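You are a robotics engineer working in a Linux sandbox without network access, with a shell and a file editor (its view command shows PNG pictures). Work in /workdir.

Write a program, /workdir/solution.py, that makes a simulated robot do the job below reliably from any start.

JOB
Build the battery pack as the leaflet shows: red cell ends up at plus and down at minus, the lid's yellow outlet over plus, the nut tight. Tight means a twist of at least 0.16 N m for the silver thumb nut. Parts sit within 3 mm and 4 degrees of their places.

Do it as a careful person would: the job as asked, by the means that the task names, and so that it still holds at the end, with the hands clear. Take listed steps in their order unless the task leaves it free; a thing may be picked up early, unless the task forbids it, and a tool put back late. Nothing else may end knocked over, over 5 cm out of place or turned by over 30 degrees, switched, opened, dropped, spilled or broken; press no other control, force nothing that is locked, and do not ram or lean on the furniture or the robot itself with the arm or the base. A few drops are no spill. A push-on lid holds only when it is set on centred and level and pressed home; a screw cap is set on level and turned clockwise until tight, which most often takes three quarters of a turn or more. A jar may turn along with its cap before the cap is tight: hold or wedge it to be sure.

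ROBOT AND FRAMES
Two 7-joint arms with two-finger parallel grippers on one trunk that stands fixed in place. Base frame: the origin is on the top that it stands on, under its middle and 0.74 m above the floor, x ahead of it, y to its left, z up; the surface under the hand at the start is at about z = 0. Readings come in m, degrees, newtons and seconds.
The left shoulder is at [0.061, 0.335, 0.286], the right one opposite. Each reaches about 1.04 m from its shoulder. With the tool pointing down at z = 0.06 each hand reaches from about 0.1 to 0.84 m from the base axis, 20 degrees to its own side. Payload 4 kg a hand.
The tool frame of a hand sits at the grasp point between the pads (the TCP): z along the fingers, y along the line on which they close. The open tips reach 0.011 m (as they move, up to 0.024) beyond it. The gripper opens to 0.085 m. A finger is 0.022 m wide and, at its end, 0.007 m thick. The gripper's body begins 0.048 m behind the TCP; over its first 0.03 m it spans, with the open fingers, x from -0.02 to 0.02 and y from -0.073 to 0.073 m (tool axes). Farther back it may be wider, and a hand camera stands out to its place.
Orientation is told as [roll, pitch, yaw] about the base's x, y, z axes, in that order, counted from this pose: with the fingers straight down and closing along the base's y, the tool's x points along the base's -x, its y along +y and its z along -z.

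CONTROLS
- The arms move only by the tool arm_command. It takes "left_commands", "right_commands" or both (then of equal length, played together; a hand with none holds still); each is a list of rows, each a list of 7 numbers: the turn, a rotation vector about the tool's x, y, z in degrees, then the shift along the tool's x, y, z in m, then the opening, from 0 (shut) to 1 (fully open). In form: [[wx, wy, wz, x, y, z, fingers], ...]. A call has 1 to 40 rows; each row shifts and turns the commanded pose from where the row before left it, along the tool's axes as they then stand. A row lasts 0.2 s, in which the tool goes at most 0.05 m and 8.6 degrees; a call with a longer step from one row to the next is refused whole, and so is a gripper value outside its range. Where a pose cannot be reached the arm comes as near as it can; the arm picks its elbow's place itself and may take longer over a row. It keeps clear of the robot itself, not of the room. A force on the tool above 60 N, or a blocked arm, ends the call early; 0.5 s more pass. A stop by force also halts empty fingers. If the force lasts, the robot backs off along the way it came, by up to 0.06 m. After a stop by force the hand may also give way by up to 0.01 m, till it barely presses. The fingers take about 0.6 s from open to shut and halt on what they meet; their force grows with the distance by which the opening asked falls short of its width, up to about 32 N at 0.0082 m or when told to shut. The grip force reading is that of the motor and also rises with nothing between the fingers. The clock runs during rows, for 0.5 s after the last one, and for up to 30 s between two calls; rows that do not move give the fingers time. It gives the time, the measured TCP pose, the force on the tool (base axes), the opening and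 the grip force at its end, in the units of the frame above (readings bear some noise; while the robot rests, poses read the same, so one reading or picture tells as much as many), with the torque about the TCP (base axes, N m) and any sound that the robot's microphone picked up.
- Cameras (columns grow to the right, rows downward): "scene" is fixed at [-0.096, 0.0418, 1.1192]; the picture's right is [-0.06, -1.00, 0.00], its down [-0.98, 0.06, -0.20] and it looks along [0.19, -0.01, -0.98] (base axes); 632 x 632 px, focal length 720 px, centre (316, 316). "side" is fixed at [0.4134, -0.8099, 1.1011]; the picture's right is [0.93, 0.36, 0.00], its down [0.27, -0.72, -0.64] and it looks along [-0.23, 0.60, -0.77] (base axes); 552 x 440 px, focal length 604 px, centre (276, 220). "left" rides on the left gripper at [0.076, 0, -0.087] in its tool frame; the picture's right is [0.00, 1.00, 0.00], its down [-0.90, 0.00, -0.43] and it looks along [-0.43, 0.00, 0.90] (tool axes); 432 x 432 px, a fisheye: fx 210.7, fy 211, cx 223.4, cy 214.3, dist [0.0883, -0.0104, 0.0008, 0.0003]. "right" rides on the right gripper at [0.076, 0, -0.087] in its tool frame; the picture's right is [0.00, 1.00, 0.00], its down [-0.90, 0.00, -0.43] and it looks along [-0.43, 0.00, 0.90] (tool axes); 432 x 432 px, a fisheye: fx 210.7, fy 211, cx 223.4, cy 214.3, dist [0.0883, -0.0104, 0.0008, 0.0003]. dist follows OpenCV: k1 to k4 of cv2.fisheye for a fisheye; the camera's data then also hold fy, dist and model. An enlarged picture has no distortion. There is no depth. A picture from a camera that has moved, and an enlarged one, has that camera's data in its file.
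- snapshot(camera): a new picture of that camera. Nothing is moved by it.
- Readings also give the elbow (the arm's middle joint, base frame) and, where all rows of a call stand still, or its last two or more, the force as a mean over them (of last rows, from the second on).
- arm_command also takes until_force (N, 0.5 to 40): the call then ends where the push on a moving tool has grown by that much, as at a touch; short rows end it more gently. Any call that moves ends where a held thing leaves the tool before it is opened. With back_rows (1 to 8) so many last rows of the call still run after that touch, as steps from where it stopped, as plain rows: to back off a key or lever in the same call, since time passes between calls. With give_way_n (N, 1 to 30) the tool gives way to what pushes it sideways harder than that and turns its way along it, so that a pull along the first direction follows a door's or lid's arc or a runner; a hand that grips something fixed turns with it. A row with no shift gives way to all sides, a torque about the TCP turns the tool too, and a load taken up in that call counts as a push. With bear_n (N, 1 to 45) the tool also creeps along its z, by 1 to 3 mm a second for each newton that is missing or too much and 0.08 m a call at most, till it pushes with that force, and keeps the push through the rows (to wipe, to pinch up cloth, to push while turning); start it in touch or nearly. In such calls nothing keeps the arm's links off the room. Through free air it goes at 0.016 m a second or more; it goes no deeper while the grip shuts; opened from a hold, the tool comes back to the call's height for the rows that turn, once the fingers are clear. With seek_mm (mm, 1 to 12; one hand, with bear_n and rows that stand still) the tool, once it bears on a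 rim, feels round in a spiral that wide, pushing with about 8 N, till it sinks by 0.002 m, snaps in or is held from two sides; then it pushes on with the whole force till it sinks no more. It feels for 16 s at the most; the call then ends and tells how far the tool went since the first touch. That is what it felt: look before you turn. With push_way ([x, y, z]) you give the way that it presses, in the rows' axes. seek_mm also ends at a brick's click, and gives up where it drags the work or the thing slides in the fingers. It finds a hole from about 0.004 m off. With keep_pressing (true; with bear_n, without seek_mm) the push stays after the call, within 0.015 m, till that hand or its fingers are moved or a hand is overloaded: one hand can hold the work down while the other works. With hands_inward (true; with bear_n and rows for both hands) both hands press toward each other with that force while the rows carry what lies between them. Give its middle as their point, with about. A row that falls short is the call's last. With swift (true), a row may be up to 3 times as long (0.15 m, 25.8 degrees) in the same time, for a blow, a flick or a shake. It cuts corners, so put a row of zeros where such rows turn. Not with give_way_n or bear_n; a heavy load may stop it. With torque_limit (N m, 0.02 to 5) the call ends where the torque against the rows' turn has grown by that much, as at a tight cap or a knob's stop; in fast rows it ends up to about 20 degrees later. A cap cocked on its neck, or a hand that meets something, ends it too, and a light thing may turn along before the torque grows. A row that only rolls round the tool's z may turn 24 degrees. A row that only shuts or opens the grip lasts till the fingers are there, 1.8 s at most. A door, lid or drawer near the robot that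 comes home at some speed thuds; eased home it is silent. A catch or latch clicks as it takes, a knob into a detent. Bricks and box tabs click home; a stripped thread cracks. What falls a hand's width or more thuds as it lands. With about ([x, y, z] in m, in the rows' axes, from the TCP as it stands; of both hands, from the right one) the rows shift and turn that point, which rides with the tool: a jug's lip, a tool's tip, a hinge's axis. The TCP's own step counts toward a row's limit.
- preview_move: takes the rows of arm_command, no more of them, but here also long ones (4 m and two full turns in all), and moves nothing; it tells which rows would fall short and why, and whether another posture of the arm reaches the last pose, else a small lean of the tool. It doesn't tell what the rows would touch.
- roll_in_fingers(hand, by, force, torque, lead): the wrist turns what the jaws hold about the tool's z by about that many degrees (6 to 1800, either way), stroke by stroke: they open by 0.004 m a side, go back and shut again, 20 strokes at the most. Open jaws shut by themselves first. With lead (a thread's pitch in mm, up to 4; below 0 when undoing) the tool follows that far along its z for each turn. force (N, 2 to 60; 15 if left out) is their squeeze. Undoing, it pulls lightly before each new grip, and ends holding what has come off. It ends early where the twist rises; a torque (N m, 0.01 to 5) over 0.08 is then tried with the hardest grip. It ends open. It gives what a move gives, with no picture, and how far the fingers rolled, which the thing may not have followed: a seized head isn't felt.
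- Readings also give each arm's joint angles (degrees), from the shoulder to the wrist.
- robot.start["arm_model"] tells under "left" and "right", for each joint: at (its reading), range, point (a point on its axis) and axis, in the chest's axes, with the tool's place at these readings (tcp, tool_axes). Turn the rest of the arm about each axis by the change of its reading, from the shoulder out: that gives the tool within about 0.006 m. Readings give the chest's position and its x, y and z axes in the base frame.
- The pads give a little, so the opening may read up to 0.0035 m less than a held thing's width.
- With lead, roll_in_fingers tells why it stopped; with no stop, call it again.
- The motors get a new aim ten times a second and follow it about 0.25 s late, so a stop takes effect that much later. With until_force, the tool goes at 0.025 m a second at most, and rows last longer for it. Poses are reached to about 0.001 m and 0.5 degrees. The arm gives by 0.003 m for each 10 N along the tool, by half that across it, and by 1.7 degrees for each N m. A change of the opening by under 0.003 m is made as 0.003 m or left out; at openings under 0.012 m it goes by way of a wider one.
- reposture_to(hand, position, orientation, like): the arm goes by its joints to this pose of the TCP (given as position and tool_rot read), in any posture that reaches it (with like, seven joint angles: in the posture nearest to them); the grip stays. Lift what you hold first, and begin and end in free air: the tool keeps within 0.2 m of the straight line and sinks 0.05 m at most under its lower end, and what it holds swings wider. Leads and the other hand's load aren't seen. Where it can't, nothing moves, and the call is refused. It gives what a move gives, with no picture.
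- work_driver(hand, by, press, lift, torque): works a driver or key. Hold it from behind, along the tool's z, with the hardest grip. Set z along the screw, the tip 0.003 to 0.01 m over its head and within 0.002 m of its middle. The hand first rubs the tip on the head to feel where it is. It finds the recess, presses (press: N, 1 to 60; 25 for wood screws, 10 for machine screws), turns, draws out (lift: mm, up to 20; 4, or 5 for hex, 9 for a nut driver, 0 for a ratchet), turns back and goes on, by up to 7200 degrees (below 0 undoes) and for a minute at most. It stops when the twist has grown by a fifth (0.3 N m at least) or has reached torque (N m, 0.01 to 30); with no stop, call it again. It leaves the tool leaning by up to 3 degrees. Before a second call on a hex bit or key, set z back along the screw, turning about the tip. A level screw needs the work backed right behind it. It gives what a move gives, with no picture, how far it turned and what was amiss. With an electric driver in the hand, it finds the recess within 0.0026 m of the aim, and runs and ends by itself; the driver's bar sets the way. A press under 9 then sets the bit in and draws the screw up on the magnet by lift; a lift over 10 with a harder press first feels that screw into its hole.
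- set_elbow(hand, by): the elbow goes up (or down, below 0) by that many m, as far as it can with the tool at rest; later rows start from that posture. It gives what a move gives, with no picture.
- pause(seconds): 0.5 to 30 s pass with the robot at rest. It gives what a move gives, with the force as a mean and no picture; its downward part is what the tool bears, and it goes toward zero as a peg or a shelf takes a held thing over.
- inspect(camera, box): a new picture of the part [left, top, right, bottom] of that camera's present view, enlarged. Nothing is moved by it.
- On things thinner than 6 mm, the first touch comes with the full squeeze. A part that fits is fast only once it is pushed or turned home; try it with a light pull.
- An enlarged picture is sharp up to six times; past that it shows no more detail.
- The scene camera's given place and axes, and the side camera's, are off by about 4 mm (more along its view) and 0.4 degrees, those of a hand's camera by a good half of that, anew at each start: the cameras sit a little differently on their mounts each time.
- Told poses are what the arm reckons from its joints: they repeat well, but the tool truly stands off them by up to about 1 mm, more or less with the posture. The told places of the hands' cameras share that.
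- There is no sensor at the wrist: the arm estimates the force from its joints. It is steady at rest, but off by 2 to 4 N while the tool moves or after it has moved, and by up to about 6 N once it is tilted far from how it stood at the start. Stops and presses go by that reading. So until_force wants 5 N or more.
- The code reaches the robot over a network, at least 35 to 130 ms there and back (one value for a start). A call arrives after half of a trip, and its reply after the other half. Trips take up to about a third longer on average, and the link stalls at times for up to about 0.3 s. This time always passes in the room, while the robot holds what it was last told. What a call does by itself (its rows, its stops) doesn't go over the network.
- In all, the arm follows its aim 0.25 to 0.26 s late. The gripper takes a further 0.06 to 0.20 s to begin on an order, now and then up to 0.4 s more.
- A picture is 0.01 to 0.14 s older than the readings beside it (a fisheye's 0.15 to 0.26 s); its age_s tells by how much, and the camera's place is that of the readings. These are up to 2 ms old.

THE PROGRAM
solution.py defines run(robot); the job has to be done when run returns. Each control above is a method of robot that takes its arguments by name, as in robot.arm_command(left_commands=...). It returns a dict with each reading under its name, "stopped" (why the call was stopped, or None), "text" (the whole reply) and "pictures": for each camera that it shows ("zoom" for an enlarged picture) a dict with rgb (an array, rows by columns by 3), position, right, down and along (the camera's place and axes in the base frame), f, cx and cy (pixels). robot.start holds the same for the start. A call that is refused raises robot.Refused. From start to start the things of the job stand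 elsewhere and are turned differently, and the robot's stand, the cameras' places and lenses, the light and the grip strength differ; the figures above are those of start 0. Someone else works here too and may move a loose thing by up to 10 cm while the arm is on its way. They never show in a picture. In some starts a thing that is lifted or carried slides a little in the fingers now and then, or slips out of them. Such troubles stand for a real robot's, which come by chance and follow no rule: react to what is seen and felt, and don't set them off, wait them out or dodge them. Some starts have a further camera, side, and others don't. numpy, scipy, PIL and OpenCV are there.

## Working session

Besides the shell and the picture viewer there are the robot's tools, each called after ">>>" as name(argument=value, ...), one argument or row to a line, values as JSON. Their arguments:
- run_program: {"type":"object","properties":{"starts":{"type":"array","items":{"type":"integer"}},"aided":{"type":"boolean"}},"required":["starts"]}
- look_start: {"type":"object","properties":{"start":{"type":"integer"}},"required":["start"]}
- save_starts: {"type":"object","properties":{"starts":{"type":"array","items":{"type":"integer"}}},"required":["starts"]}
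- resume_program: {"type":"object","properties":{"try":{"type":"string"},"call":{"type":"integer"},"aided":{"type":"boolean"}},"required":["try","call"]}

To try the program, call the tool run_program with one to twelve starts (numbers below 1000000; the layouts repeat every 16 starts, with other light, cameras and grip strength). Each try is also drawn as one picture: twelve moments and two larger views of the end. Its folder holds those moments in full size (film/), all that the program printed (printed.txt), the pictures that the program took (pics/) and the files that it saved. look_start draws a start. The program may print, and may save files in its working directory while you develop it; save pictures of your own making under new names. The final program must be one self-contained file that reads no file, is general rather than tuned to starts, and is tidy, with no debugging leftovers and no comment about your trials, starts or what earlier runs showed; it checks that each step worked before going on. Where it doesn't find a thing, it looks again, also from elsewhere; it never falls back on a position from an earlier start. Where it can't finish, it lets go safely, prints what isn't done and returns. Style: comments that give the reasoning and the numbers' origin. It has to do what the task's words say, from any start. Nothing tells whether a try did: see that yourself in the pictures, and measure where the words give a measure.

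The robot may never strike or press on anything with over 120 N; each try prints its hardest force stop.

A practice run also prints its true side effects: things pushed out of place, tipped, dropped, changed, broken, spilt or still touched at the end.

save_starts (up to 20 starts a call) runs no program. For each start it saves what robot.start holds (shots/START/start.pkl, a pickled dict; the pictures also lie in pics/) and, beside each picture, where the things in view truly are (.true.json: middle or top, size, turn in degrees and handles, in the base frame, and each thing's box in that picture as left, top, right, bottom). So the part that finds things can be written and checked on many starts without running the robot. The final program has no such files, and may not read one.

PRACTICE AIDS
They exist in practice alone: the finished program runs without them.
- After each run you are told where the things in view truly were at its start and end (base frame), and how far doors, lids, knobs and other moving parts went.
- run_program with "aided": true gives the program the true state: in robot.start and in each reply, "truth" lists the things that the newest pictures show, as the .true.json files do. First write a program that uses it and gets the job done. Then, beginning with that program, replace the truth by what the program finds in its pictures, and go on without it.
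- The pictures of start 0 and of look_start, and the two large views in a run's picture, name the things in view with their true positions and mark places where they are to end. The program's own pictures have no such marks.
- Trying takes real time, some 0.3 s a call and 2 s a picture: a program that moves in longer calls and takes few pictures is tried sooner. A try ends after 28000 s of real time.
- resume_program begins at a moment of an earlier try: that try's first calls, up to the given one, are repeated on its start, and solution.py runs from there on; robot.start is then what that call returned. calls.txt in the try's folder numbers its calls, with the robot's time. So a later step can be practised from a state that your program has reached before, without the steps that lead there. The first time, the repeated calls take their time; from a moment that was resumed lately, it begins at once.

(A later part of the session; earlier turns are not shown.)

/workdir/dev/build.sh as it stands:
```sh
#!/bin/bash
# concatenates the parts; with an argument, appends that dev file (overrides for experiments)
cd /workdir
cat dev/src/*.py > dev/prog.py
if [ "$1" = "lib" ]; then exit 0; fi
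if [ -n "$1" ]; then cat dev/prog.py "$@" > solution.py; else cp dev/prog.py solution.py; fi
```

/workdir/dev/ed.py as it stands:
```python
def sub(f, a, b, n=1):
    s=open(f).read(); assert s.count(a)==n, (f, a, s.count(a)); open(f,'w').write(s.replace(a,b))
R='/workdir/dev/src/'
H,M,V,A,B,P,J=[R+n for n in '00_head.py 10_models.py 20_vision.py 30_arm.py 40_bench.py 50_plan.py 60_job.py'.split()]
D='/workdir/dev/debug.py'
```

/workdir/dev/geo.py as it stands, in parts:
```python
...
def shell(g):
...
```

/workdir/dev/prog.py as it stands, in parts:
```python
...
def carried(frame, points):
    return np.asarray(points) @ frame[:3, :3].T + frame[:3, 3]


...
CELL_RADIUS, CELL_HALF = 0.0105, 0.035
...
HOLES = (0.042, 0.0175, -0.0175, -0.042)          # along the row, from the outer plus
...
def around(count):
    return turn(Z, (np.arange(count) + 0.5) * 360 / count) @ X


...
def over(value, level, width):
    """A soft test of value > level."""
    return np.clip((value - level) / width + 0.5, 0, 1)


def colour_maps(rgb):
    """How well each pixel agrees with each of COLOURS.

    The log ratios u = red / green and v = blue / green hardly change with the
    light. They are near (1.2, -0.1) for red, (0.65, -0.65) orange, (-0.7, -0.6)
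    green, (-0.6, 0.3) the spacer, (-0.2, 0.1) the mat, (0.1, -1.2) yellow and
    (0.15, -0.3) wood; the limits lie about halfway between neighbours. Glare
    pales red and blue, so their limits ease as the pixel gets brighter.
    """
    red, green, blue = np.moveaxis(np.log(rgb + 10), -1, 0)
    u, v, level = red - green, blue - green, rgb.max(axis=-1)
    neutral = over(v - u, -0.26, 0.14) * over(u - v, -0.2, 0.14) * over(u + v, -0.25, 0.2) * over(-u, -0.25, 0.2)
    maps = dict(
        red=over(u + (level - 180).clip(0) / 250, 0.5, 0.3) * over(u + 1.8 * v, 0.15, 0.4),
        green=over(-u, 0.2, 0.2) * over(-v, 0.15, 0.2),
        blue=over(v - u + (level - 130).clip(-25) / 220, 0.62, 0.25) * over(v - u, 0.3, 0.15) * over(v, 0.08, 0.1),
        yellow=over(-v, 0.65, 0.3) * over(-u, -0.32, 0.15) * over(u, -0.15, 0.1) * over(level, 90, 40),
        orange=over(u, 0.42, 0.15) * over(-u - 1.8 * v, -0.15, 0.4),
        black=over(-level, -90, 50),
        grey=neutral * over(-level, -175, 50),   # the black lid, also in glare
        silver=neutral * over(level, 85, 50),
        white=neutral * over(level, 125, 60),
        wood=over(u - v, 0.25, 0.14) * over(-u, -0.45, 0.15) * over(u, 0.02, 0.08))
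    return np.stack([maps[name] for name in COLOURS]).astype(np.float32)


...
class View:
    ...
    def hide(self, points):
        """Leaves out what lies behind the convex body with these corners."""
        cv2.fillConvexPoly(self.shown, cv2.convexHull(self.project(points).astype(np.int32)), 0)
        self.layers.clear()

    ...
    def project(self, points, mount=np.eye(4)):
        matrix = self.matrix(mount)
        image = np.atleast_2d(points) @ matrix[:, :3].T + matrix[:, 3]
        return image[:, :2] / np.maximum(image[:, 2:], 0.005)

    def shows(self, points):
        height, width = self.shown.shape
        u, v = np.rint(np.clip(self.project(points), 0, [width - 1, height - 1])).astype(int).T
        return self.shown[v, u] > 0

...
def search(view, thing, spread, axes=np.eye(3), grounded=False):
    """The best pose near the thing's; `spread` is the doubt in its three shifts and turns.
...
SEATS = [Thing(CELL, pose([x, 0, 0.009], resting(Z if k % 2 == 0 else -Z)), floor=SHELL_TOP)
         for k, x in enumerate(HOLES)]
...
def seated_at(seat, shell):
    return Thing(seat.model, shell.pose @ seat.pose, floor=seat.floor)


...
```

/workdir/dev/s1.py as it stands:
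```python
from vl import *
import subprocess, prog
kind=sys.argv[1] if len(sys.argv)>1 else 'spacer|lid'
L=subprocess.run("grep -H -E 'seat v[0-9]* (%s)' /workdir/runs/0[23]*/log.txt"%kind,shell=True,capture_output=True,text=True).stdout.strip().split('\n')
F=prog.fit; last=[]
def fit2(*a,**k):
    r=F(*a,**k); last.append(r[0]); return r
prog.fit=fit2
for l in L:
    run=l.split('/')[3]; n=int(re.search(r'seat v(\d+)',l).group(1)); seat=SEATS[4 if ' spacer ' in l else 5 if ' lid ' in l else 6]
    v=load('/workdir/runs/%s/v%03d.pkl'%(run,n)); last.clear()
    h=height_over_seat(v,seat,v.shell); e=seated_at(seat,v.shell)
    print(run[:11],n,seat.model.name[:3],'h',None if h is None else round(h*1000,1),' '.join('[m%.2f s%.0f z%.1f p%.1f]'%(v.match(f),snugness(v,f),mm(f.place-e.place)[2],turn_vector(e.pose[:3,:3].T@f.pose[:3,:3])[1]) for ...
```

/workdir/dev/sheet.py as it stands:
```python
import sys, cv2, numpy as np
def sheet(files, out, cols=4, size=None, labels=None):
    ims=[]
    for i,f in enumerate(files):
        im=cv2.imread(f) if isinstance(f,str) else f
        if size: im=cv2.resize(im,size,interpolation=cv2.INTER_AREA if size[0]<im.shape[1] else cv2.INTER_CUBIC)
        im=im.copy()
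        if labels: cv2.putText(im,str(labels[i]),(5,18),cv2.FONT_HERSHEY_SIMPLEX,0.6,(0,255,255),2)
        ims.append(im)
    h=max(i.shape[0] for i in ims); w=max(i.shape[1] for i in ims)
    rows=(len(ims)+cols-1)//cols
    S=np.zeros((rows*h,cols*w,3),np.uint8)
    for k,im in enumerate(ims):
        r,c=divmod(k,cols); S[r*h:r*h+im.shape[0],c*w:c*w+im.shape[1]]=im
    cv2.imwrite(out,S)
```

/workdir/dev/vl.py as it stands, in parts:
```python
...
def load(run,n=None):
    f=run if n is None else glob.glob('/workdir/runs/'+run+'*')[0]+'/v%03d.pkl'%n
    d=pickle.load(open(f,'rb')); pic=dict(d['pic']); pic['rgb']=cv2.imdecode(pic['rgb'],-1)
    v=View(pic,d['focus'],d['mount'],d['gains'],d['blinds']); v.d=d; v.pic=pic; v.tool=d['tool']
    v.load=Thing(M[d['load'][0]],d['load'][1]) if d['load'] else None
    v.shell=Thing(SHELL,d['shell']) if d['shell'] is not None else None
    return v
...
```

View /workdir/view/a.png

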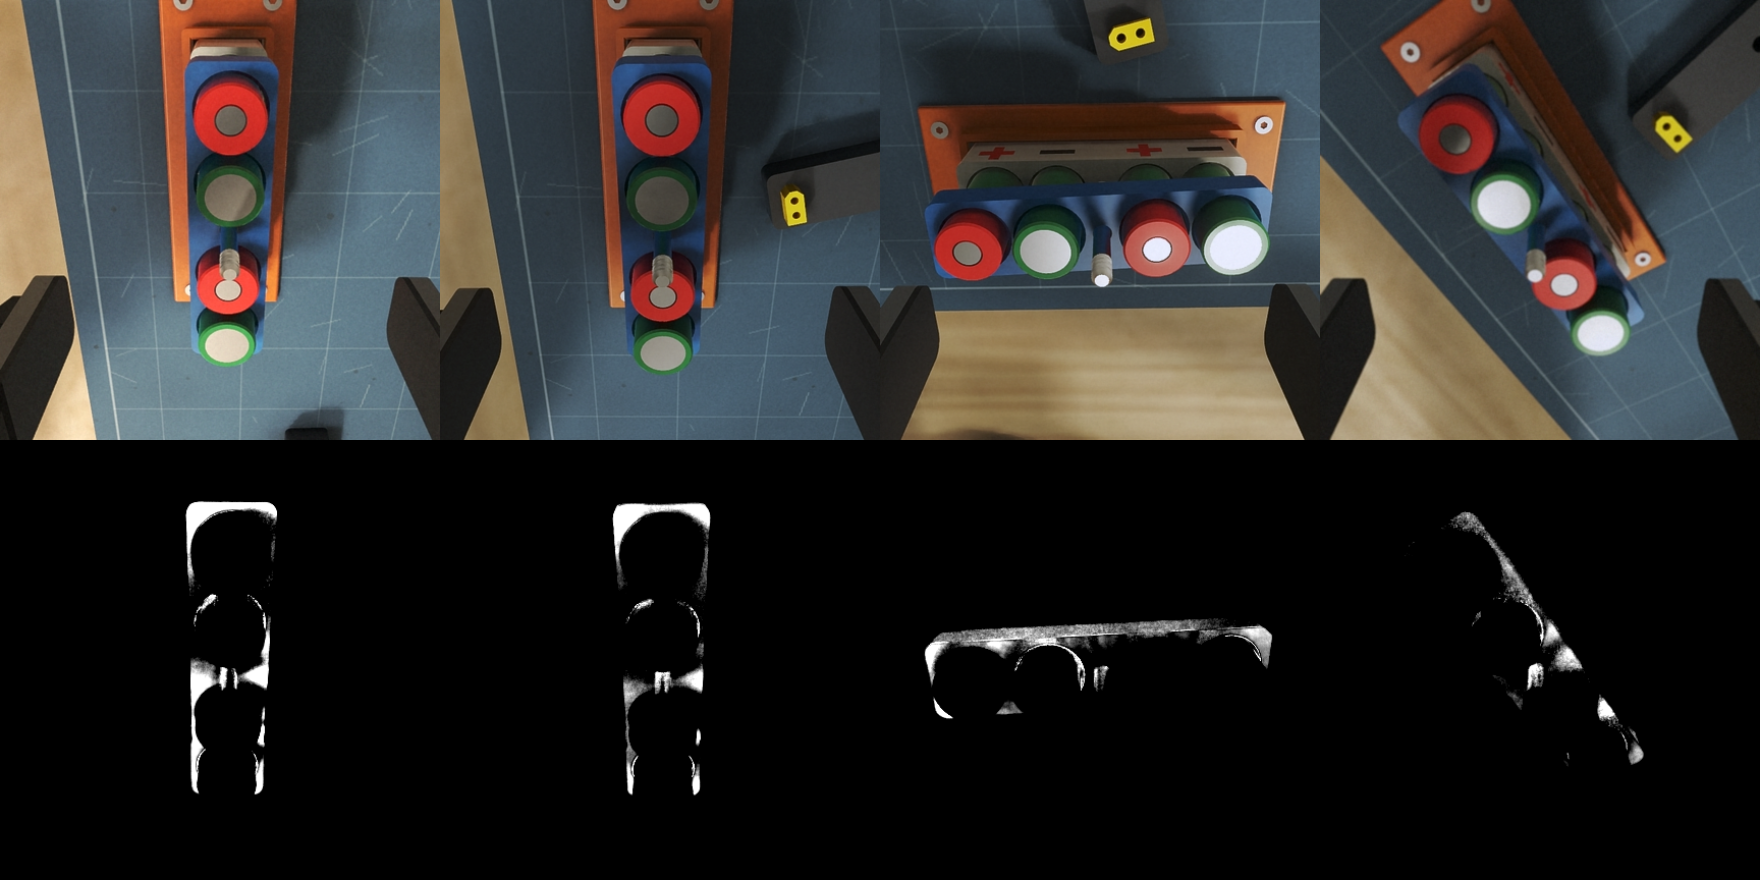

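```bash
cd /workdir/dev; cat > /tmp/v2.py <<'EOF'
import sys; sys.path.insert(0,'/workdir/dev')
from vl import *
import subprocess
L=subprocess.run("grep -H -E 'seat v[0-9]* spacer' /workdir/runs/0[123]*/log.txt | grep 0.062",shell=True,capture_output=True,text=True).stdout.strip().split('\n')
for l in L:
    run=l.split('/')[3]; n=int(re.search(r'seat v(\d+)',l).group(1))
    try: v=load('/workdir/runs/%s/v%03d.pkl'%(run,n))
    except Exception as e: continue
    if v.shell is None: continue
    e=seated_at(SEATS[4],v.shell)
    rim = (CELL_RADIUS + 0.001) * around(16)
    for x in HOLES: v.hide(carried(v.shell.pose, np.vstack([rim + [x, 0, z] for z in (0.033, 0.044)])))
    P=np.array([(x,y,.0055) for x in np.arange(-.054,.054,.001) for y in np.arange(-.012,.0121,.001) if abs(x)>.008 or abs(y)>.008]); P=carried(e.pose,P); P=P[v.shows(P)]
    rgb=cv2.blur(v.rgb,(3,3))
    def st(P):
        px=np.rint(v.project(P)).astype(int); c=rgb[px[:,1],px[:,0]]; lg=np.log(c+10); d=lg[:,2]-lg[:,0]; vv=lg[:,2]-lg[:,1]
        return 'lev %s b-r %s v %s'%(np.percentile(c.max(1),[10,50,90]).round(),np.percentile(d,[10,50,90]).round(2),np.percentile(vv,[10,50,90]).round(2))
    Q=np.array([(x,y,-.034) for x in np.arange(-.06,.06,.002) for y in np.r_[np.arange(-.06,-.04,.002),np.arange(.04,.06,.002)]]); Q=carried(v.shell.pose,Q); Q=Q[v.shows(Q)]
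    print(run[:11],n,st(P),'| mat',st(Q))
EOF
python3 /tmp/v2.py
```

```text
017_start11 118 lev [ 79. 149. 184.] b-r [0.76 0.98 1.09] v [0.27 0.41 0.48] | mat lev [ 65. 127. 140.] b-r [0.29 0.37 0.4 ] v [0.1  0.12 0.15]
017_start14 30 lev [ 88. 160. 197.] b-r [0.78 1.03 1.14] v [0.28 0.43 0.5 ] | mat lev [ 70. 141. 153.] b-r [0.33 0.41 0.45] v [0.11 0.13 0.16]
017_start4 43 lev [ 71. 150. 216.] b-r [0.6  0.88 1.07] v [0.26 0.38 0.45] | mat lev [ 65. 130. 143.] b-r [0.22 0.3  0.33] v [0.07 0.11 0.12]
017_start9 32 lev [ 69. 130. 180.] b-r [0.67 0.97 1.11] v [0.31 0.44 0.5 ] | mat lev [ 63. 113. 127.] b-r [0.25 0.34 0.37] v [0.09 0.14 0.15]
020_start1 34 lev [ 64. 123. 172.] b-r [0.66 0.95 1.08] v [0.28 0.41 0.47] | mat lev [ 60.  89. 106.] b-r [0.23 0.29 0.33] v [0.07 0.1  0.12]
020_start11 40 lev [ 76. 148. 184.] b-r [0.74 0.98 1.12] v [0.28 0.43 0.49] | mat lev [ 65. 127. 141.] b-r [0.3  0.37 0.4 ] v [0.11 0.14 0.17]
020_start3 30 lev [ 58. 106. 162.] b-r [0.65 0.97 1.12] v [0.33 0.45 0.51] | mat lev [ 44. 100. 110.] b-r [0.21 0.34 0.39] v [0.09 0.15 0.17]
020_start8 30 lev [ 71. 125. 164.] b-r [0.8  1.04 1.14] v [0.34 0.5  0.55] | mat lev [ 56. 110. 123.] b-r [0.32 0.44 0.47] v [0.14 0.2  0.22]
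024_start16 38 lev [ 64. 113. 155.] b-r [0.6  0.9  1.08] v [0.3  0.44 0.5 ] | mat lev [ 41. 101. 118.] b-r [0.14 0.32 0.38] v [0.05 0.12 0.16]
024_start23 34 lev [ 61. 119. 145.] b-r [0.65 0.94 1.09] v [0.27 0.4  0.47] | mat lev [ 53.  95. 105.] b-r [0.26 0.34 0.38] v [0.08 0.12 0.14]
024_start26 34 lev [ 61. 106. 143.] b-r [0.6  0.86 1.  ] v [0.31 0.42 0.48] | mat lev [ 48. 103. 113.] b-r [0.16 0.33 0.38] v [0.07 0.14 0.16]
024_start28 48 lev [ 50.  93. 153.] b-r [0.43 0.61 0.82] v [0.21 0.31 0.4 ] | mat lev [ 58.  92. 121.] b-r [0.16 0.26 0.3 ] v [0.05 0.1  0.12]
024_start31 38 lev [ 76. 142. 195.] b-r [0.59 0.88 1.03] v [0.29 0.4  0.44] | mat lev [ 49.  96. 116.] b-r [0.1  0.23 0.28] v [0.03 0.07 0.09]
026_start16 47 lev [ 57. 108. 150.] b-r [0.59 0.95 1.12] v [0.31 0.45 0.51] | mat lev [ 39. 101. 117.] b-r [0.14 0.32 0.38] v [0.05 0.12 0.16]
026_start22 53 lev [ 82. 153. 210.] b-r [0.71 1.02 1.15] v [0.29 0.44 0.51] | mat lev [ 66. 141. 151.] b-r [0.26 0.39 0.42] v [0.09 0.14 0.16]
026_start30 39 lev [ 77. 149. 182.] b-r [0.71 0.93 1.04] v [0.31 0.44 0.48] | mat lev [ 65. 124. 140.] b-r [0.22 0.31 0.35] v [0.09 0.13 0.15]
026_start35 85 lev [ 67. 136. 173.] b-r [0.65 0.96 1.08] v [0.32 0.45 0.49] | mat lev [ 62. 114. 130.] b-r [0.26 0.35 0.39] v [0.1  0.14 0.16]
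026_start42 47 lev [ 38.  60. 105.] b-r [0.4  0.61 0.84] v [0.22 0.32 0.43] | mat lev [36. 63. 77.] b-r [0.17 0.27 0.3 ] v [0.07 0.11 0.13]
026_start42 48 lev [ 40.  64. 111.] b-r [0.4  0.61 0.84] v [0.22 0.32 0.43] | mat lev [38. 66. 81.] b-r [0.17 0.27 0.3 ] v [0.07 0.11 0.13]
026_start42 54 lev [ 33.  85. 146.] b-r [0.15 0.5  0.72] v [0.04 0.26 0.36] | mat lev [ 35.  61. 136.] b-r [-0.09  0.25  0.36] v [-0.05  0.1   0.15]
026_start42 95 lev [ 34.  72. 118.] b-r [0.36 0.61 0.76] v [0.17 0.31 0.39] | mat lev [35. 62. 92.] b-r [0.15 0.27 0.35] v [0.05 0.11 0.13]
026_start42 136 lev [36. 59. 96.] b-r [0.33 0.6  0.82] v [0.19 0.32 0.41] | mat lev [34. 59. 72.] b-r [0.17 0.27 0.3 ] v [0.07 0.11 0.13]
028_start10 34 lev [ 63. 124. 163.] b-r [0.62 0.96 1.09] v [0.32 0.45 0.51] | mat lev [ 67. 104. 126.] b-r [0.29 0.36 0.41] v [0.11 0.15 0.18]
028_start35 39 lev [ 62. 116. 154.] b-r [0.6  0.96 1.08] v [0.32 0.45 0.49] | mat lev [ 55. 102. 116.] b-r [0.26 0.35 0.39] v [0.1  0.14 0.16]
```

```bash
cd /workdir/dev; cat t2.py; (time python3 t2.py scene > /tmp/t2_scene_old.txt) 2>&1 | grep real & (python3 t2.py side > /tmp/t2_side_old.txt); wait; tail -30 /tmp/t2_scene_old.txt; tail -30 /tmp/t2_side_old.txt
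```

```text
import sys,glob,json,pickle,time; sys.path.insert(0,'/workdir/dev')
from t1 import *
NAMES={'cell':'green cell','spacer':'blue cell spacer','lid':'black contact lid','nut':'silver thumb nut','shell':'white pack shell','rack':'wooden cell rack','leaflet':'leaflet'}
cam=sys.argv[1]; st={k:([],[]) for k in NAMES}
for d in sorted(glob.glob('shots/*'),key=lambda s:int(s.split('/')[1])):
    n=d.split('/')[1]; s=pickle.load(open(d+'/start.pkl','rb'))
    try: T=json.load(open(d+f'/pics/000_{cam}.true.json'))['things']
    except: continue
    pic=s['pictures'][cam]; v=View(pic,[.3,-.1,0]); f=v.at_height((pic['cx'],pic['cy']),0); v=View(pic,f)
    sh=detect(v,SHELL)
    if not sh or sh[0].match<.4: print(n,'no shell',[t.match for t in sh[:2]]); continue
    v=View(pic,sh[0].place,gains=v.balance(sh[0]))
    R={'shell':sh,'rack':detect(v,RACK),'leaflet':detect_leaflets(v,sh[0])}
    sup=[(sh[0],.034,.026),(R['rack'][0],.03,.024)]
    for m in (CELL,SPACER,LID,NUT): R[m.name]=detect(v,m,sup)
    for k,r in R.items():
        tr=[t for t in T if t['name']==NAMES[k] and (k!='leaflet' or abs(t['centre'][1]-sh[0].place[1])<.3)]; used=set()
        for t in tr:
            c=[q for q in r if norm(q.place[:2]-t['centre'][:2])<(.03 if k=='leaflet' else .018)]
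            st[k][0].append((round(float(c[0].match),2) if c else 0,n)); used|={id(q) for q in c}
            if c and k in('cell','lid','nut','spacer') and abs(c[0].up[2]-np.cos(np.radians(t['tilt'])))>.1: print(n,k,'wrong pose',np.round(c[0].up,1),t['tilt'],c[0].match)
        fp=[q for q in r if id(q) not in used and abs(q.place[1]-sh[0].place[1])<.4 and -.05<q.place[0]<.65]
        if fp: st[k][1].append((round(float(fp[0].match),2),n,np.round(fp[0].place[:2],2).tolist()))
for k,(a,b) in st.items():
    a.sort(); b.sort(reverse=True); print(k,'true',len(a),'med',a[len(a)//2][0],a[:7],'\n    false',b[:5])
real	0m0.543sTraceback (most recent call last):
  File "/workdir/dev/t2.py", line 25, in <module>
    a.sort(); b.sort(reverse=True); print(k,'true',len(a),'med',a[len(a)//2][0],a[:7],'\n    false',b[:5])
                                                                ~^^^^^^^^^^^
IndexError: list index out of range
```

```bash
cd /workdir; (time python3 dev/t2.py scene > /tmp/t2_scene_old.txt) 2>&1 | grep real & (python3 dev/t2.py side > /tmp/t2_side_old.txt); wait; tail -30 /tmp/t2_scene_old.txt; tail -30 /tmp/t2_side_old.txt
```

```text
real	2m46.177s
cell true 172 med 0.77 [(0, '60'), (0.43, '60'), (0.47, '60'), (0.53, '30'), (0.58, '56'), (0.61, '30'), (0.61, '5')] 
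    false [(0.26, '48', [0.47, -0.01]), (0.26, '36', [0.59, 0.1]), (0.26, '11', [0.57, -0.02]), (0.25, '50', [0.53, -0.0]), (0.25, '34', [0.53, -0.02])]
spacer true 43 med 0.85 [(0.76, '61'), (0.79, '60'), (0.8, '13'), (0.81, '30'), (0.81, '32'), (0.81, '36'), (0.81, '4')] 
    false [(0.12, '14', [0.12, -0.81]), (0.08, '53', [0.6, -0.21]), (0.08, '27', [0.61, -0.02]), (0.07, '43', [0.61, 0.0]), (0.07, '20', [0.65, 0.06])]
lid true 43 med 0.74 [(0.6, '30'), (0.62, '48'), (0.65, '16'), (0.68, '2'), (0.68, '60'), (0.69, '24'), (0.69, '27')] 
    false [(0.59, '6', [0.49, -0.69]), (0.58, '14', [0.49, -0.55]), (0.57, '48', [0.5, -0.04]), (0.55, '56', [0.57, -0.68]), (0.55, '46', [0.46, -0.71])]
nut true 43 med 0.94 [(0.86, '16'), (0.88, '20'), (0.88, '32'), (0.88, '60'), (0.89, '27'), (0.9, '59'), (0.91, '23')] 
    false [(0.8, '2', [0.59, 0.3]), (0.74, '37', [0.29, -0.02]), (0.73, '13', [0.29, -0.02]), (0.71, '38', [0.02, -0.34]), (0.71, '27', [0.52, 0.19])]
shell true 43 med 0.84 [(0.73, '60'), (0.78, '48'), (0.79, '27'), (0.79, '6'), (0.8, '39'), (0.8, '7'), (0.81, '12')] 
    false [(0.24, '40', [0.58, -0.36]), (0.23, '30', [0.49, -0.64]), (0.2, '60', [0.52, -0.01]), (0.2, '55', [0.59, -0.27]), (0.2, '50', [0.64, -0.06])]
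rack true 43 med 0.79 [(0.33, '60'), (0.65, '7'), (0.67, '39'), (0.7, '16'), (0.7, '54'), (0.72, '38'), (0.73, '32')] 
    false [(0.49, '24', [0.49, -0.55]), (0.47, '29', [0.65, 0.07]), (0.46, '45', [0.49, -0.13]), (0.46, '30', [0.39, -0.44]), (0.44, '62', [0.4, -0.43])]
leaflet true 41 med 0.72 [(0, '13'), (0, '44'), (0, '52'), (0, '56'), (0.53, '59'), (0.55, '34'), (0.58, '24')] 
    false [(0.86, '22', [0.54, -0.56]), (0.81, '6', [0.53, -0.55]), (0.76, '52', [0.47, 0.08]), (0.76, '44', [0.57, -0.09]), (0.75, '13', [0.59, -0.15])]
4 nut wrong pose [0.7 0.  0.7] 0 0.6928535482742975
7 nut wrong pose [0.7 0.  0.7] 0 0.8505499358044607
11 nut wrong pose [0.7 0.  0.7] 0 0.7979878057627652
12 nut wrong pose [0.7 0.  0.7] 0 0.703896719776707
20 nut wrong pose [0.7 0.  0.7] 0 0.6429035324174813
22 nut wrong pose [ 0.  0. -1.] 0 0.39389233510319877
39 nut wrong pose [0.7 0.  0.7] 0 0.8832104703732117
60 nut wrong pose [0.7 0.  0.7] 0 0.6884042280956123
cell true 172 med 0.73 [(0, '22'), (0, '22'), (0, '22'), (0, '40'), (0, '54'), (0, '56'), (0, '6')] 
    false [(0.61, '56', [0.33, -0.24]), (0.45, '22', [0.38, -0.42]), (0.32, '16', [0.4, 0.23]), (0.29, '59', [0.59, 0.0]), (0.29, '43', [0.61, -0.0])]
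spacer true 43 med 0.8 [(0.36, '34'), (0.47, '18'), (0.5, '45'), (0.63, '16'), (0.65, '0'), (0.65, '50'), (0.66, '61')] 
    false [(0.41, '7', [0.42, 0.02]), (0.09, '8', [0.27, -0.8]), (0.06, '27', [0.59, 0.02]), (0.03, '43', [0.29, -0.19]), (0.02, '54', [0.24, -0.79])]
lid true 43 med 0.66 [(0, '11'), (0, '16'), (0, '52'), (0.19, '36'), (0.21, '32'), (0.33, '48'), (0.45, '7')] 
    false [(0.54, '50', [0.62, -0.01]), (0.53, '2', [0.63, -0.03]), (0.51, '59', [0.64, -0.02]), (0.51, '53', [0.64, -0.26]), (0.51, '11', [0.43, 0.19])]
nut true 43 med 0.78 [(0, '52'), (0.39, '22'), (0.42, '16'), (0.58, '36'), (0.64, '20'), (0.67, '44'), (0.68, '56')] 
    false [(0.72, '34', [0.44, -0.22]), (0.71, '23', [0.29, 0.02]), (0.71, '12', [0.28, -0.01]), (0.7, '22', [0.28, -0.56]), (0.7, '14', [0.21, -0.54])]
shell true 43 med 0.72 [(0.54, '7'), (0.59, '45'), (0.6, '18'), (0.62, '34'), (0.63, '13'), (0.63, '38'), (0.64, '4')] 
    false [(0.24, '28', [0.58, -0.05]), (0.23, '43', [0.28, -0.08]), (0.21, '45', [0.59, 0.23]), (0.2, '22', [0.44, -0.4]), (0.18, '8', [0.49, -0.43])]
rack true 43 med 0.68 [(0.45, '7'), (0.49, '22'), (0.53, '45'), (0.54, '16'), (0.58, '38'), (0.58, '54'), (0.59, '43')] 
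    false [(0.49, '28', [0.5, -0.22]), (0.47, '12', [0.5, -0.2]), (0.46, '0', [0.39, 0.09]), (0.45, '44', [0.5, -0.2]), (0.44, '39', [0.36, 0.4])]
leaflet true 41 med 0.66 [(0, '27'), (0, '30'), (0, '7'), (0.31, '32'), (0.32, '16'), (0.38, '4'), (0.4, '48')] 
    false [(0.68, '27', [0.58, -0.01]), (0.65, '30', [0.47, -0.59]), (0.53, '6', [0.53, -0.55]), (0.5, '22', [0.54, -0.55]), (0.21, '7', [0.52, -0.06])]
```

```bash
cd /workdir; cat > /tmp/e1.py <<'EOF'
import sys; sys.path.insert(0,'/workdir/dev')
from ed import *
sub(V,'''        blue=over(v - u + (level - 130).clip(-25) / 220, 0.62, 0.25) * over(v - u, 0.3, 0.15) * over(v, 0.08, 0.1),
''','''        blue=over(v - u, np.interp(level, (40, 120, 200), (0.42, 0.62, 0.33)), 0.2) * over(v, 0.08, 0.1),
''')
sub(V,'''Glare
    pales red and blue, so their limits ease as the pixel gets brighter.''','''Glare
    pales red and blue, and so does shade with blue, so there the limits ease.''')
EOF
python3 /tmp/e1.py; dev/build.sh; (python3 dev/t2.py scene > /tmp/t2_scene.txt) & (python3 dev/t2.py side > /tmp/t2_side.txt); wait; grep -A1 ^spacer /tmp/t2_scene.txt /tmp/t2_side.txt; cd dev; python3 s1.py spacer
```

```text
/tmp/t2_scene.txt:spacer true 43 med 0.87 [(0.77, '56'), (0.8, '24'), (0.8, '30'), (0.8, '60'), (0.81, '4'), (0.81, '61'), (0.82, '32')] 
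/tmp/t2_scene.txt-    false [(0.36, '6', [0.57, -0.63]), (0.25, '7', [0.54, -0.01]), (0.25, '22', [0.6, -0.6]), (0.24, '14', [0.59, -0.64]), (0.23, '27', [0.59, 0.0])]
--
/tmp/t2_side.txt:spacer true 43 med 0.83 [(0.41, '34'), (0.52, '18'), (0.59, '45'), (0.65, '0'), (0.67, '16'), (0.68, '7'), (0.69, '50')] 
/tmp/t2_side.txt-    false [(0.46, '7', [0.42, 0.02]), (0.24, '48', [0.55, 0.03]), (0.24, '27', [0.56, 0.04]), (0.2, '8', [0.64, -0.47]), (0.18, '28', [0.65, -0.02])]
020_start1 34 spa h -0.0 [m0.59 s77 z-0.1 p0.1] [m0.58 s76 z-0.1 p0.1]  [0.299, 0.02, 0.062] tilt 0 yaw -90.0
020_start11 40 spa h 1.1 [m0.60 s78 z0.4 p0.3] [m0.60 s80 z0.7 p0.5]  [0.299, -0.08, 0.062] tilt 0 yaw -90.0
020_start3 30 spa h 0.2 [m0.64 s68 z0.1 p0.1] [m0.64 s65 z0.2 p-0.2]  [0.199, -0.58, 0.062] tilt 0 yaw -90.0
020_start8 30 spa h 0.4 [m0.61 s75 z-0.2 p0.7] [m0.63 s70 z-0.5 p-0.2]  [0.299, -0.53, 0.062] tilt 0 yaw -90.0
024_start16 33 spa h None [m0.00 s31 z-0.7 p-0.6] [m0.00 s31 z-0.7 p-0.6]  [0.139, -0.21, 0.006] tilt 0 yaw -99.0
024_start16 38 spa h 0.9 [m0.58 s67 z0.2 p0.9] [m0.59 s66 z0.5 p0.5]  [0.199, 0.02, 0.062] tilt 0 yaw -90.0
024_start23 34 spa h 0.7 [m0.62 s74 z-0.2 p0.4] [m0.61 s74 z0.2 p0.7]  [0.298, 0.02, 0.062] tilt 0 yaw -90.0
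024_start26 34 spa h 0.2 [m0.62 s73 z-0.1 p-0.3] [m0.62 s73 z-0.3 p-0.1]  [0.249, -0.031, 0.062] tilt 0 yaw -90.0
024_start28 43 spa h None [m0.00 s44 z5.0 p-1.0] [m0.00 s44 z5.0 p-1.0]  [0.238, -0.142, 0.006] tilt 0 yaw -101.0
024_start28 48 spa h -0.4 [m0.43 s82 z-0.5 p-0.1] [m0.47 s41 z-0.6 p-8.6]  [0.299, 0.02, 0.062] tilt 0 yaw -90.0
024_start31 38 spa h 0.7 [m0.60 s73 z0.2 p0.7] [m0.60 s68 z0.5 p1.2]  [0.298, 0.02, 0.062] tilt 0 yaw -90.0
026_start16 42 spa h None [m0.00 s24 z0.0 p-0.7] [m0.00 s24 z0.0 p-0.7]  [0.07, -0.128, 0.006] tilt 180 yaw -51.0
026_start16 47 spa h 0.2 [m0.62 s75 z-0.4 p0.1] [m0.60 s78 z-0.0 p0.3]  [0.199, 0.02, 0.062] tilt 180 yaw -90.0
026_start22 48 spa h None [m0.00 s27 z-0.7 p0.2] [m0.00 s23 z5.5 p-5.9]  [0.303, -0.626, 0.006] tilt 0 yaw -129.0
026_start22 53 spa h 1.0 [m0.62 s69 z0.3 p0.9] [m0.62 s68 z0.4 p0.4]  [0.249, -0.529, 0.062] tilt 0 yaw -90.0
026_start30 34 spa h None [m0.00 s30 z-0.3 p-2.0] [m0.00 s30 z-0.3 p-2.0]  [0.133, -0.668, 0.006] tilt 0 yaw -49.0
026_start30 39 spa h 0.6 [m0.58 s69 z0.2 p0.4] [m0.58 s65 z0.7 p0.8]  [0.2, -0.58, 0.062] tilt 0 yaw -90.0
026_start35 80 spa h None [m0.00 s22 z-1.1 p1.0] [m0.00 s22 z-1.1 p1.0]  [0.085, -0.642, 0.006] tilt 0 yaw -113.0
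026_start35 85 spa h 0.3 [m0.62 s77 z-0.1 p0.1] [m0.62 s78 z0.1 p0.2]  [0.199, -0.58, 0.062] tilt 0 yaw -90.0
026_start42 41 spa h None [m0.01 s21 z-0.4 p-0.6] [m0.03 s25 z-7.5 p-0.6]  [0.263, -0.137, 0.008] tilt 9 yaw -143.0
026_start42 47 spa h 3.0 [m0.53 s71 z-0.1 p-3.5] [m0.53 s72 z-0.0 p-3.8]  [0.249, -0.03, 0.062] tilt 4 yaw -90.0
026_start42 48 spa h 2.9 [m0.53 s71 z-0.0 p-3.5] [m0.53 s71 z0.0 p-3.7]  [0.249, -0.03, 0.062] tilt 4 yaw -90.0
026_start42 54 spa h 3.5 [m0.41 s88 z0.4 p-3.9] [m0.39 s79 z-0.8 p-2.7]  [0.249, -0.03, 0.062] tilt 4 yaw -90.0
026_start42 95 spa h 2.0 [m0.37 s79 z-0.2 p-2.8] [m0.32 s63 z-0.2 p-4.6]  [0.249, -0.03, 0.062] tilt 4 yaw -90.0
026_start42 136 spa h 3.4 [m0.41 s58 z0.6 p-3.6] [m0.43 s56 z2.5 p-1.6]  [0.249, -0.03, 0.062] tilt 4 yaw -90.0
028_start10 34 spa h 0.2 [m0.63 s75 z-0.6 p-0.2] [m0.61 s75 z-0.1 p0.4]  [0.249, -0.53, 0.062] tilt 0 yaw -90.0
028_start35 39 spa h -0.2 [m0.63 s78 z-0.3 p0.1] [m0.62 s77 z-0.5 p0.2]  [0.199, -0.58, 0.062] tilt 0 yaw -90.0
```

```bash
cd /workdir; for f in runs/02[0-8]*/log.txt; do awk -v f=$f '/PLAN|ADAPTED/{m=$0; sub(/.*(PLAN|ADAPTED) /,"",m); split(m,a," "); k=a[2]" "a[3]} /set_in/{s=$0; sub(/.*set_in/,"",s); print k, s}' $f; done | sort | awk '{print}' | awk '{k=$1" "$2" "$3; z=$NF; gsub(/[\]\[]/,"",z); if(z=="") {z=$(NF-1)}; v[k]=v[k]" "z} END{for(k in v) print k":"v[k]}'
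```

```text
lid left=0 True: -0.1 -0.1 -0.3 -0.1 0. 2.8 -0.3 -0.4 0.7 0. -0.2 -0.1 0. 0.2 0.7 0.3
cell left=0 False: 4.
spacer left=0 True: 0.3 0.1 0.1 0.3 0.2 -2.7 0.3 0.2 0.3 0.1 -0.2 -0.4 -0.5 0.1 0.1 0.5
cell left=1 True: -0.6 0.1
nut left=1 True: -5.5 -0.4 -0.1 -0.6 -0.5 0. -0.7 -0.4 -0.7 -0.2
lid left=1 True: -0.2 -2.5
spacer left=0 False: 4.
cell left=0 True: -0.4 -0.2 -0.8 -0.2 -0.1 -0.2 -0.1 -0.3 -0.3 -0.4 -0.4 -0.5 -0. -0.3 -0.4 -0.2 -0.3 0.1 -0.3 -0.1 -0.1 -0.4 -0.2 -0.3 0.1 1.9 0.1 -0.1 -0.4 0.1 0.1 -0.3 0.6 -0.2 -0.1 -0.2 -0.3 -0.1 0.1 0. 0.1 -0.3 -0.6 0.1 -0.1 -0.2 0. -0.2 -0.2 0. -0.1 -0.4 -0.2 -0.3 -0.6 -0.4 0.2 0.1 -0.1 2.1 0.2 0.1 0.3 0.3 0.2 0. 0.1
nut left=0 True: -1.6 -7.8 -0.5 -8.2 -8. -2.6 -7.6 -8.2 -0.5 -7.8 -0.6 -7.9 -1.6 -0.9 -7.9 -8. -0.8 -1.2 -7.7 -7.9 -8.2 -2. -1.6 -2.
```

```bash
cd /workdir; for f in runs/0[12]*/log.txt; do awk -v f=$f '/PLAN|ADAPTED/{m=$0; sub(/.*(PLAN|ADAPTED) /,"",m); split(m,a," "); k=a[2]" "a[3]} /set_in/{s=$0; sub(/.*set_in/,"",s); if (k=="nut left=0") {print f, s; getline; getline n2; print "     ", $0; print "     ", n2}}' $f; done | cut -c1-170 | tail -120
```

```text
runs/017_start11/log.txt  True off [ 0.3  0.3 -0.4]
      [1375.7 c847 r666]   text: left hand out of reach, approached as far as the arm can: row 16 (row 16: joint 6, 7 at its end (1 is at the shoulder); short by 0.001 m 
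      [1382.7 c850 r667]   text: left hand out of reach, approached as far as the arm can: row 1 (row 1: joint 6, 7 at its end (1 is at the shoulder); short by 0.001 m an
runs/017_start14/log.txt  True off [ 0.1 -0.6 -0.5]
      [306.7 c202 r158]  seat v38 nut h=6.0 m0.91 | true [0.199, -0.58, 0.099] tilt 0 yaw 92.0
      [306.7 c202 r158] STEP filled [0, 1, 2, 3, 4, 5, 6] loose 
runs/017_start4/log.txt  True off [-0.1  0.  -0.3]
      [564.7 c340 r270]  seat v63 nut h=4.9 m0.75 | true [0.249, -0.03, 0.099] tilt 0 yaw -135.0
      [564.7 c340 r270] STEP filled [0, 1, 2, 3, 4, 5, 6] loose l0.52(316,150,14)
runs/017_start9/log.txt  True off [ 0.1  0.2 -1.2]
      [460.0 c286 r233]  seat v51 nut h=5.4 m0.96 | true [0.249, -0.43, 0.099] tilt 0 yaw 171.0
      [460.0 c286 r233] STEP filled [0, 1, 2, 3, 4, 5, 6] loose l0.61(271,-174,14)
runs/020_start1/log.txt  True off [ 0.   0.3 -1.6]
      [437.4 c250 r186]  seat v46 nut h=5.4 m0.94 | true [0.299, 0.021, 0.099] tilt 0 yaw -114.0
      [437.4 c250 r186] STEP filled [0, 1, 2, 3, 4, 5, 6] loose 
runs/020_start11/log.txt  True off [-0.8  0.1 -2. ]
      [515.5 c283 r218]  seat v51 nut h=5.7 m0.94 | true [0.299, -0.079, 0.099] tilt 0 yaw -74.0
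      [515.5 c283 r218] STEP filled [0, 1, 2, 3, 4, 5, 6] loose n0.70(117,350,12) l0.52(434,129,14)
runs/020_start3/log.txt  True off [-0.4 -0.2 -2. ]
      [456.2 c258 r201]  seat v48 nut h=5.5 m0.93 | true [0.199, -0.58, 0.099] tilt 0 yaw 102.0
      [456.2 c258 r201] STEP filled [0, 1, 2, 3, 4, 5, 6] loose l0.52(257,-326,14)
runs/020_start8/log.txt  True off [ 0.2  0.4 -0.6]
      [383.4 c233 r173]  seat v41 nut h=5.4 m0.93 | true [0.299, -0.53, 0.099] tilt 0 yaw -92.0
      [383.4 c233 r173] STEP filled [0, 1, 2, 3, 4, 5, 6] loose 
runs/024_start23/log.txt  True off [-0.6 -0.6 -1.6]
      [380.4 c222 r158]  seat v42 nut h=5.6 m0.94 | true [0.299, 0.02, 0.099] tilt 0 yaw -85.0
      [380.4 c222 r158] STEP filled [0, 1, 2, 3, 4, 5, 6] loose 
runs/024_start28/log.txt  True off [ 0.2  0.2 -0.5]
      [518.0 c300 r232]  seat v56 nut h=5.6 m0.87 | true [0.299, 0.02, 0.099] tilt 0 yaw -120.0
      [518.0 c300 r232] STEP filled [0, 1, 2, 3, 4, 5, 6] loose 
runs/024_start31/log.txt  True off [ 0.7  0.3 -0.9]
      [425.6 c249 r190]  seat v46 nut h=5.9 m0.72 | true [0.299, 0.02, 0.099] tilt 0 yaw -107.0
      [425.6 c249 r190] STEP filled [0, 1, 2, 3, 4, 5, 6] loose 
runs/025_start26/log.txt  True off [ 0.  -0.5 -0.5]
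      [571.4 c300 r193]  seat v15 nut h=4.6 m0.69 | true [0.249, -0.03, 0.099] tilt 0 yaw -168.0
      [571.4 c300 r193] STEP filled [0, 1, 2, 3, 4, 5, 6] loose 
runs/026_start22/log.txt  True off [ 0.6  0.7 -1.6]
      [1008.9 c551 r468]  seat v95 nut h=5.8 m0.93 | true [0.249, -0.53, 0.099] tilt 0 yaw -89.0
      [1008.9 c551 r468] STEP filled [0, 1, 2, 3, 4, 5, 6] loose l0.50(421,-515,56)
runs/026_start30/log.txt  True off [-0.1 -0.3 -7.7]
      [576.5 c331 r271]  seat v59 nut h=-5.2 m0.66 | true [0.199, -0.58, 0.094] tilt 180 yaw -120.0
      [576.5 c331 r271] SETBACK the nut is not in its seat
runs/026_start30/log.txt  True off [ 0.2  0.3 -7.8]
      [715.8 c406 r327]  seat v73 nut h=-5.4 m0.67 | true [0.199, -0.58, 0.094] tilt 180 yaw 163.0
      [715.8 c406 r327] SETBACK the nut is not in its seat
runs/026_start30/log.txt  True off [ 0.2  0.  -7.6]
      [776.7 c441 r356]  seat v79 nut h=-5.3 m0.67 | true [0.199, -0.58, 0.094] tilt 180 yaw -78.0
      [776.7 c441 r356] SETBACK the nut is not in its seat
runs/026_start30/log.txt  True off [-0.4 -0.1 -8.2]
      [911.7 c516 r412]  seat v93 nut h=-5.1 m0.71 | true [0.199, -0.58, 0.094] tilt 180 yaw 51.0
      [911.7 c516 r412] SETBACK the nut is not in its seat
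runs/026_start30/log.txt  True off [ 0.   0.5 -7.8]
      [972.7 c551 r441]  seat v99 nut h=-5.4 m0.68 | true [0.199, -0.58, 0.094] tilt 180 yaw 164.0
      [972.7 c551 r441] SETBACK the nut is not in its seat
runs/026_start30/log.txt  True off [ 0.1  0.1 -8.2]
      [1031.5 c586 r466]  seat v105 nut h=-5.3 m0.72 | true [0.199, -0.58, 0.094] tilt 180 yaw -64.0
      [1031.5 c586 r466] SETBACK the nut is not in its seat
runs/026_start30/log.txt  True off [-0.1  0.1 -8. ]
      [1096.8 c621 r492]  seat v111 nut h=-5.4 m0.74 | true [0.199, -0.58, 0.094] tilt 180 yaw -130.0
      [1096.8 c621 r492] SETBACK the nut is not in its seat
runs/026_start30/log.txt  True off [ 0.3 -0.  -7.9]
      [1157.9 c656 r519]  seat v117 nut h=-6.1 m0.68 | true [0.198, -0.58, 0.094] tilt 180 yaw -16.0
      [1157.9 c656 r519] SETBACK the nut is not in its seat
runs/026_start30/log.txt  True off [-0.   0.2 -7.9]
      [1256.0 c711 r557]  seat v127 nut h=-4.9 m0.70 | true [0.199, -0.58, 0.094] tilt 180 yaw 114.0
      [1256.0 c711 r557] SETBACK the nut is not in its seat
runs/026_start35/log.txt  True off [ 0.1  0.2 -8. ]
      [1300.9 c675 r613]  seat v112 nut h=-5.7 m0.69 | true [0.199, -0.58, 0.094] tilt 180 yaw 13.0
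      [1300.9 c675 r613] SETBACK the nut is not in its seat
runs/026_start35/log.txt  True off [-0.3  0.2 -7.9]
      [1411.0 c729 r658]  seat v124 nut h=-5.5 m0.71 | true [0.198, -0.58, 0.094] tilt 180 yaw -37.0
      [1411.0 c729 r658] SETBACK the nut is not in its seat
runs/026_start35/log.txt  True off [ 0.2  0.1 -8.2]
      [1476.1 c764 r685]  seat v130 nut h=-5.3 m0.73 | true [0.199, -0.58, 0.094] tilt 180 yaw -55.0
      [1476.1 c764 r685] SETBACK the nut is not in its seat
runs/026_start42/log.txt  True off [ 0.1 -0.1 -2.6]
      [1842.5 c765 r899]  seat v179 nut h=5.9 m0.90 | true [0.249, -0.03, 0.1] tilt 0 yaw 39.0
      [1842.5 c765 r899] STEP filled [0, 1, 2, 3, 4, 5, 6] loose 
runs/028_start102/log.txt  True off [-0.1  0.3 -1.2]
      [446.0 c270 r189]  seat v47 nut h=5.1 m0.94 | true [0.249, -0.53, 0.099] tilt 0 yaw -121.0
      [446.0 c270 r189] STEP filled [0, 1, 2, 3, 4, 5, 6] loose n0.73(228,-480,12)
runs/028_start35/log.txt  True off [-0.1  0.2 -0.8]
      [687.2 c391 r327]  seat v75 nut h=6.3 m0.94 | true [0.199, -0.58, 0.1] tilt 0 yaw 95.0
      [687.2 c391 r327] STEP filled [0, 1, 2, 3, 4, 5, 6] loose 
```

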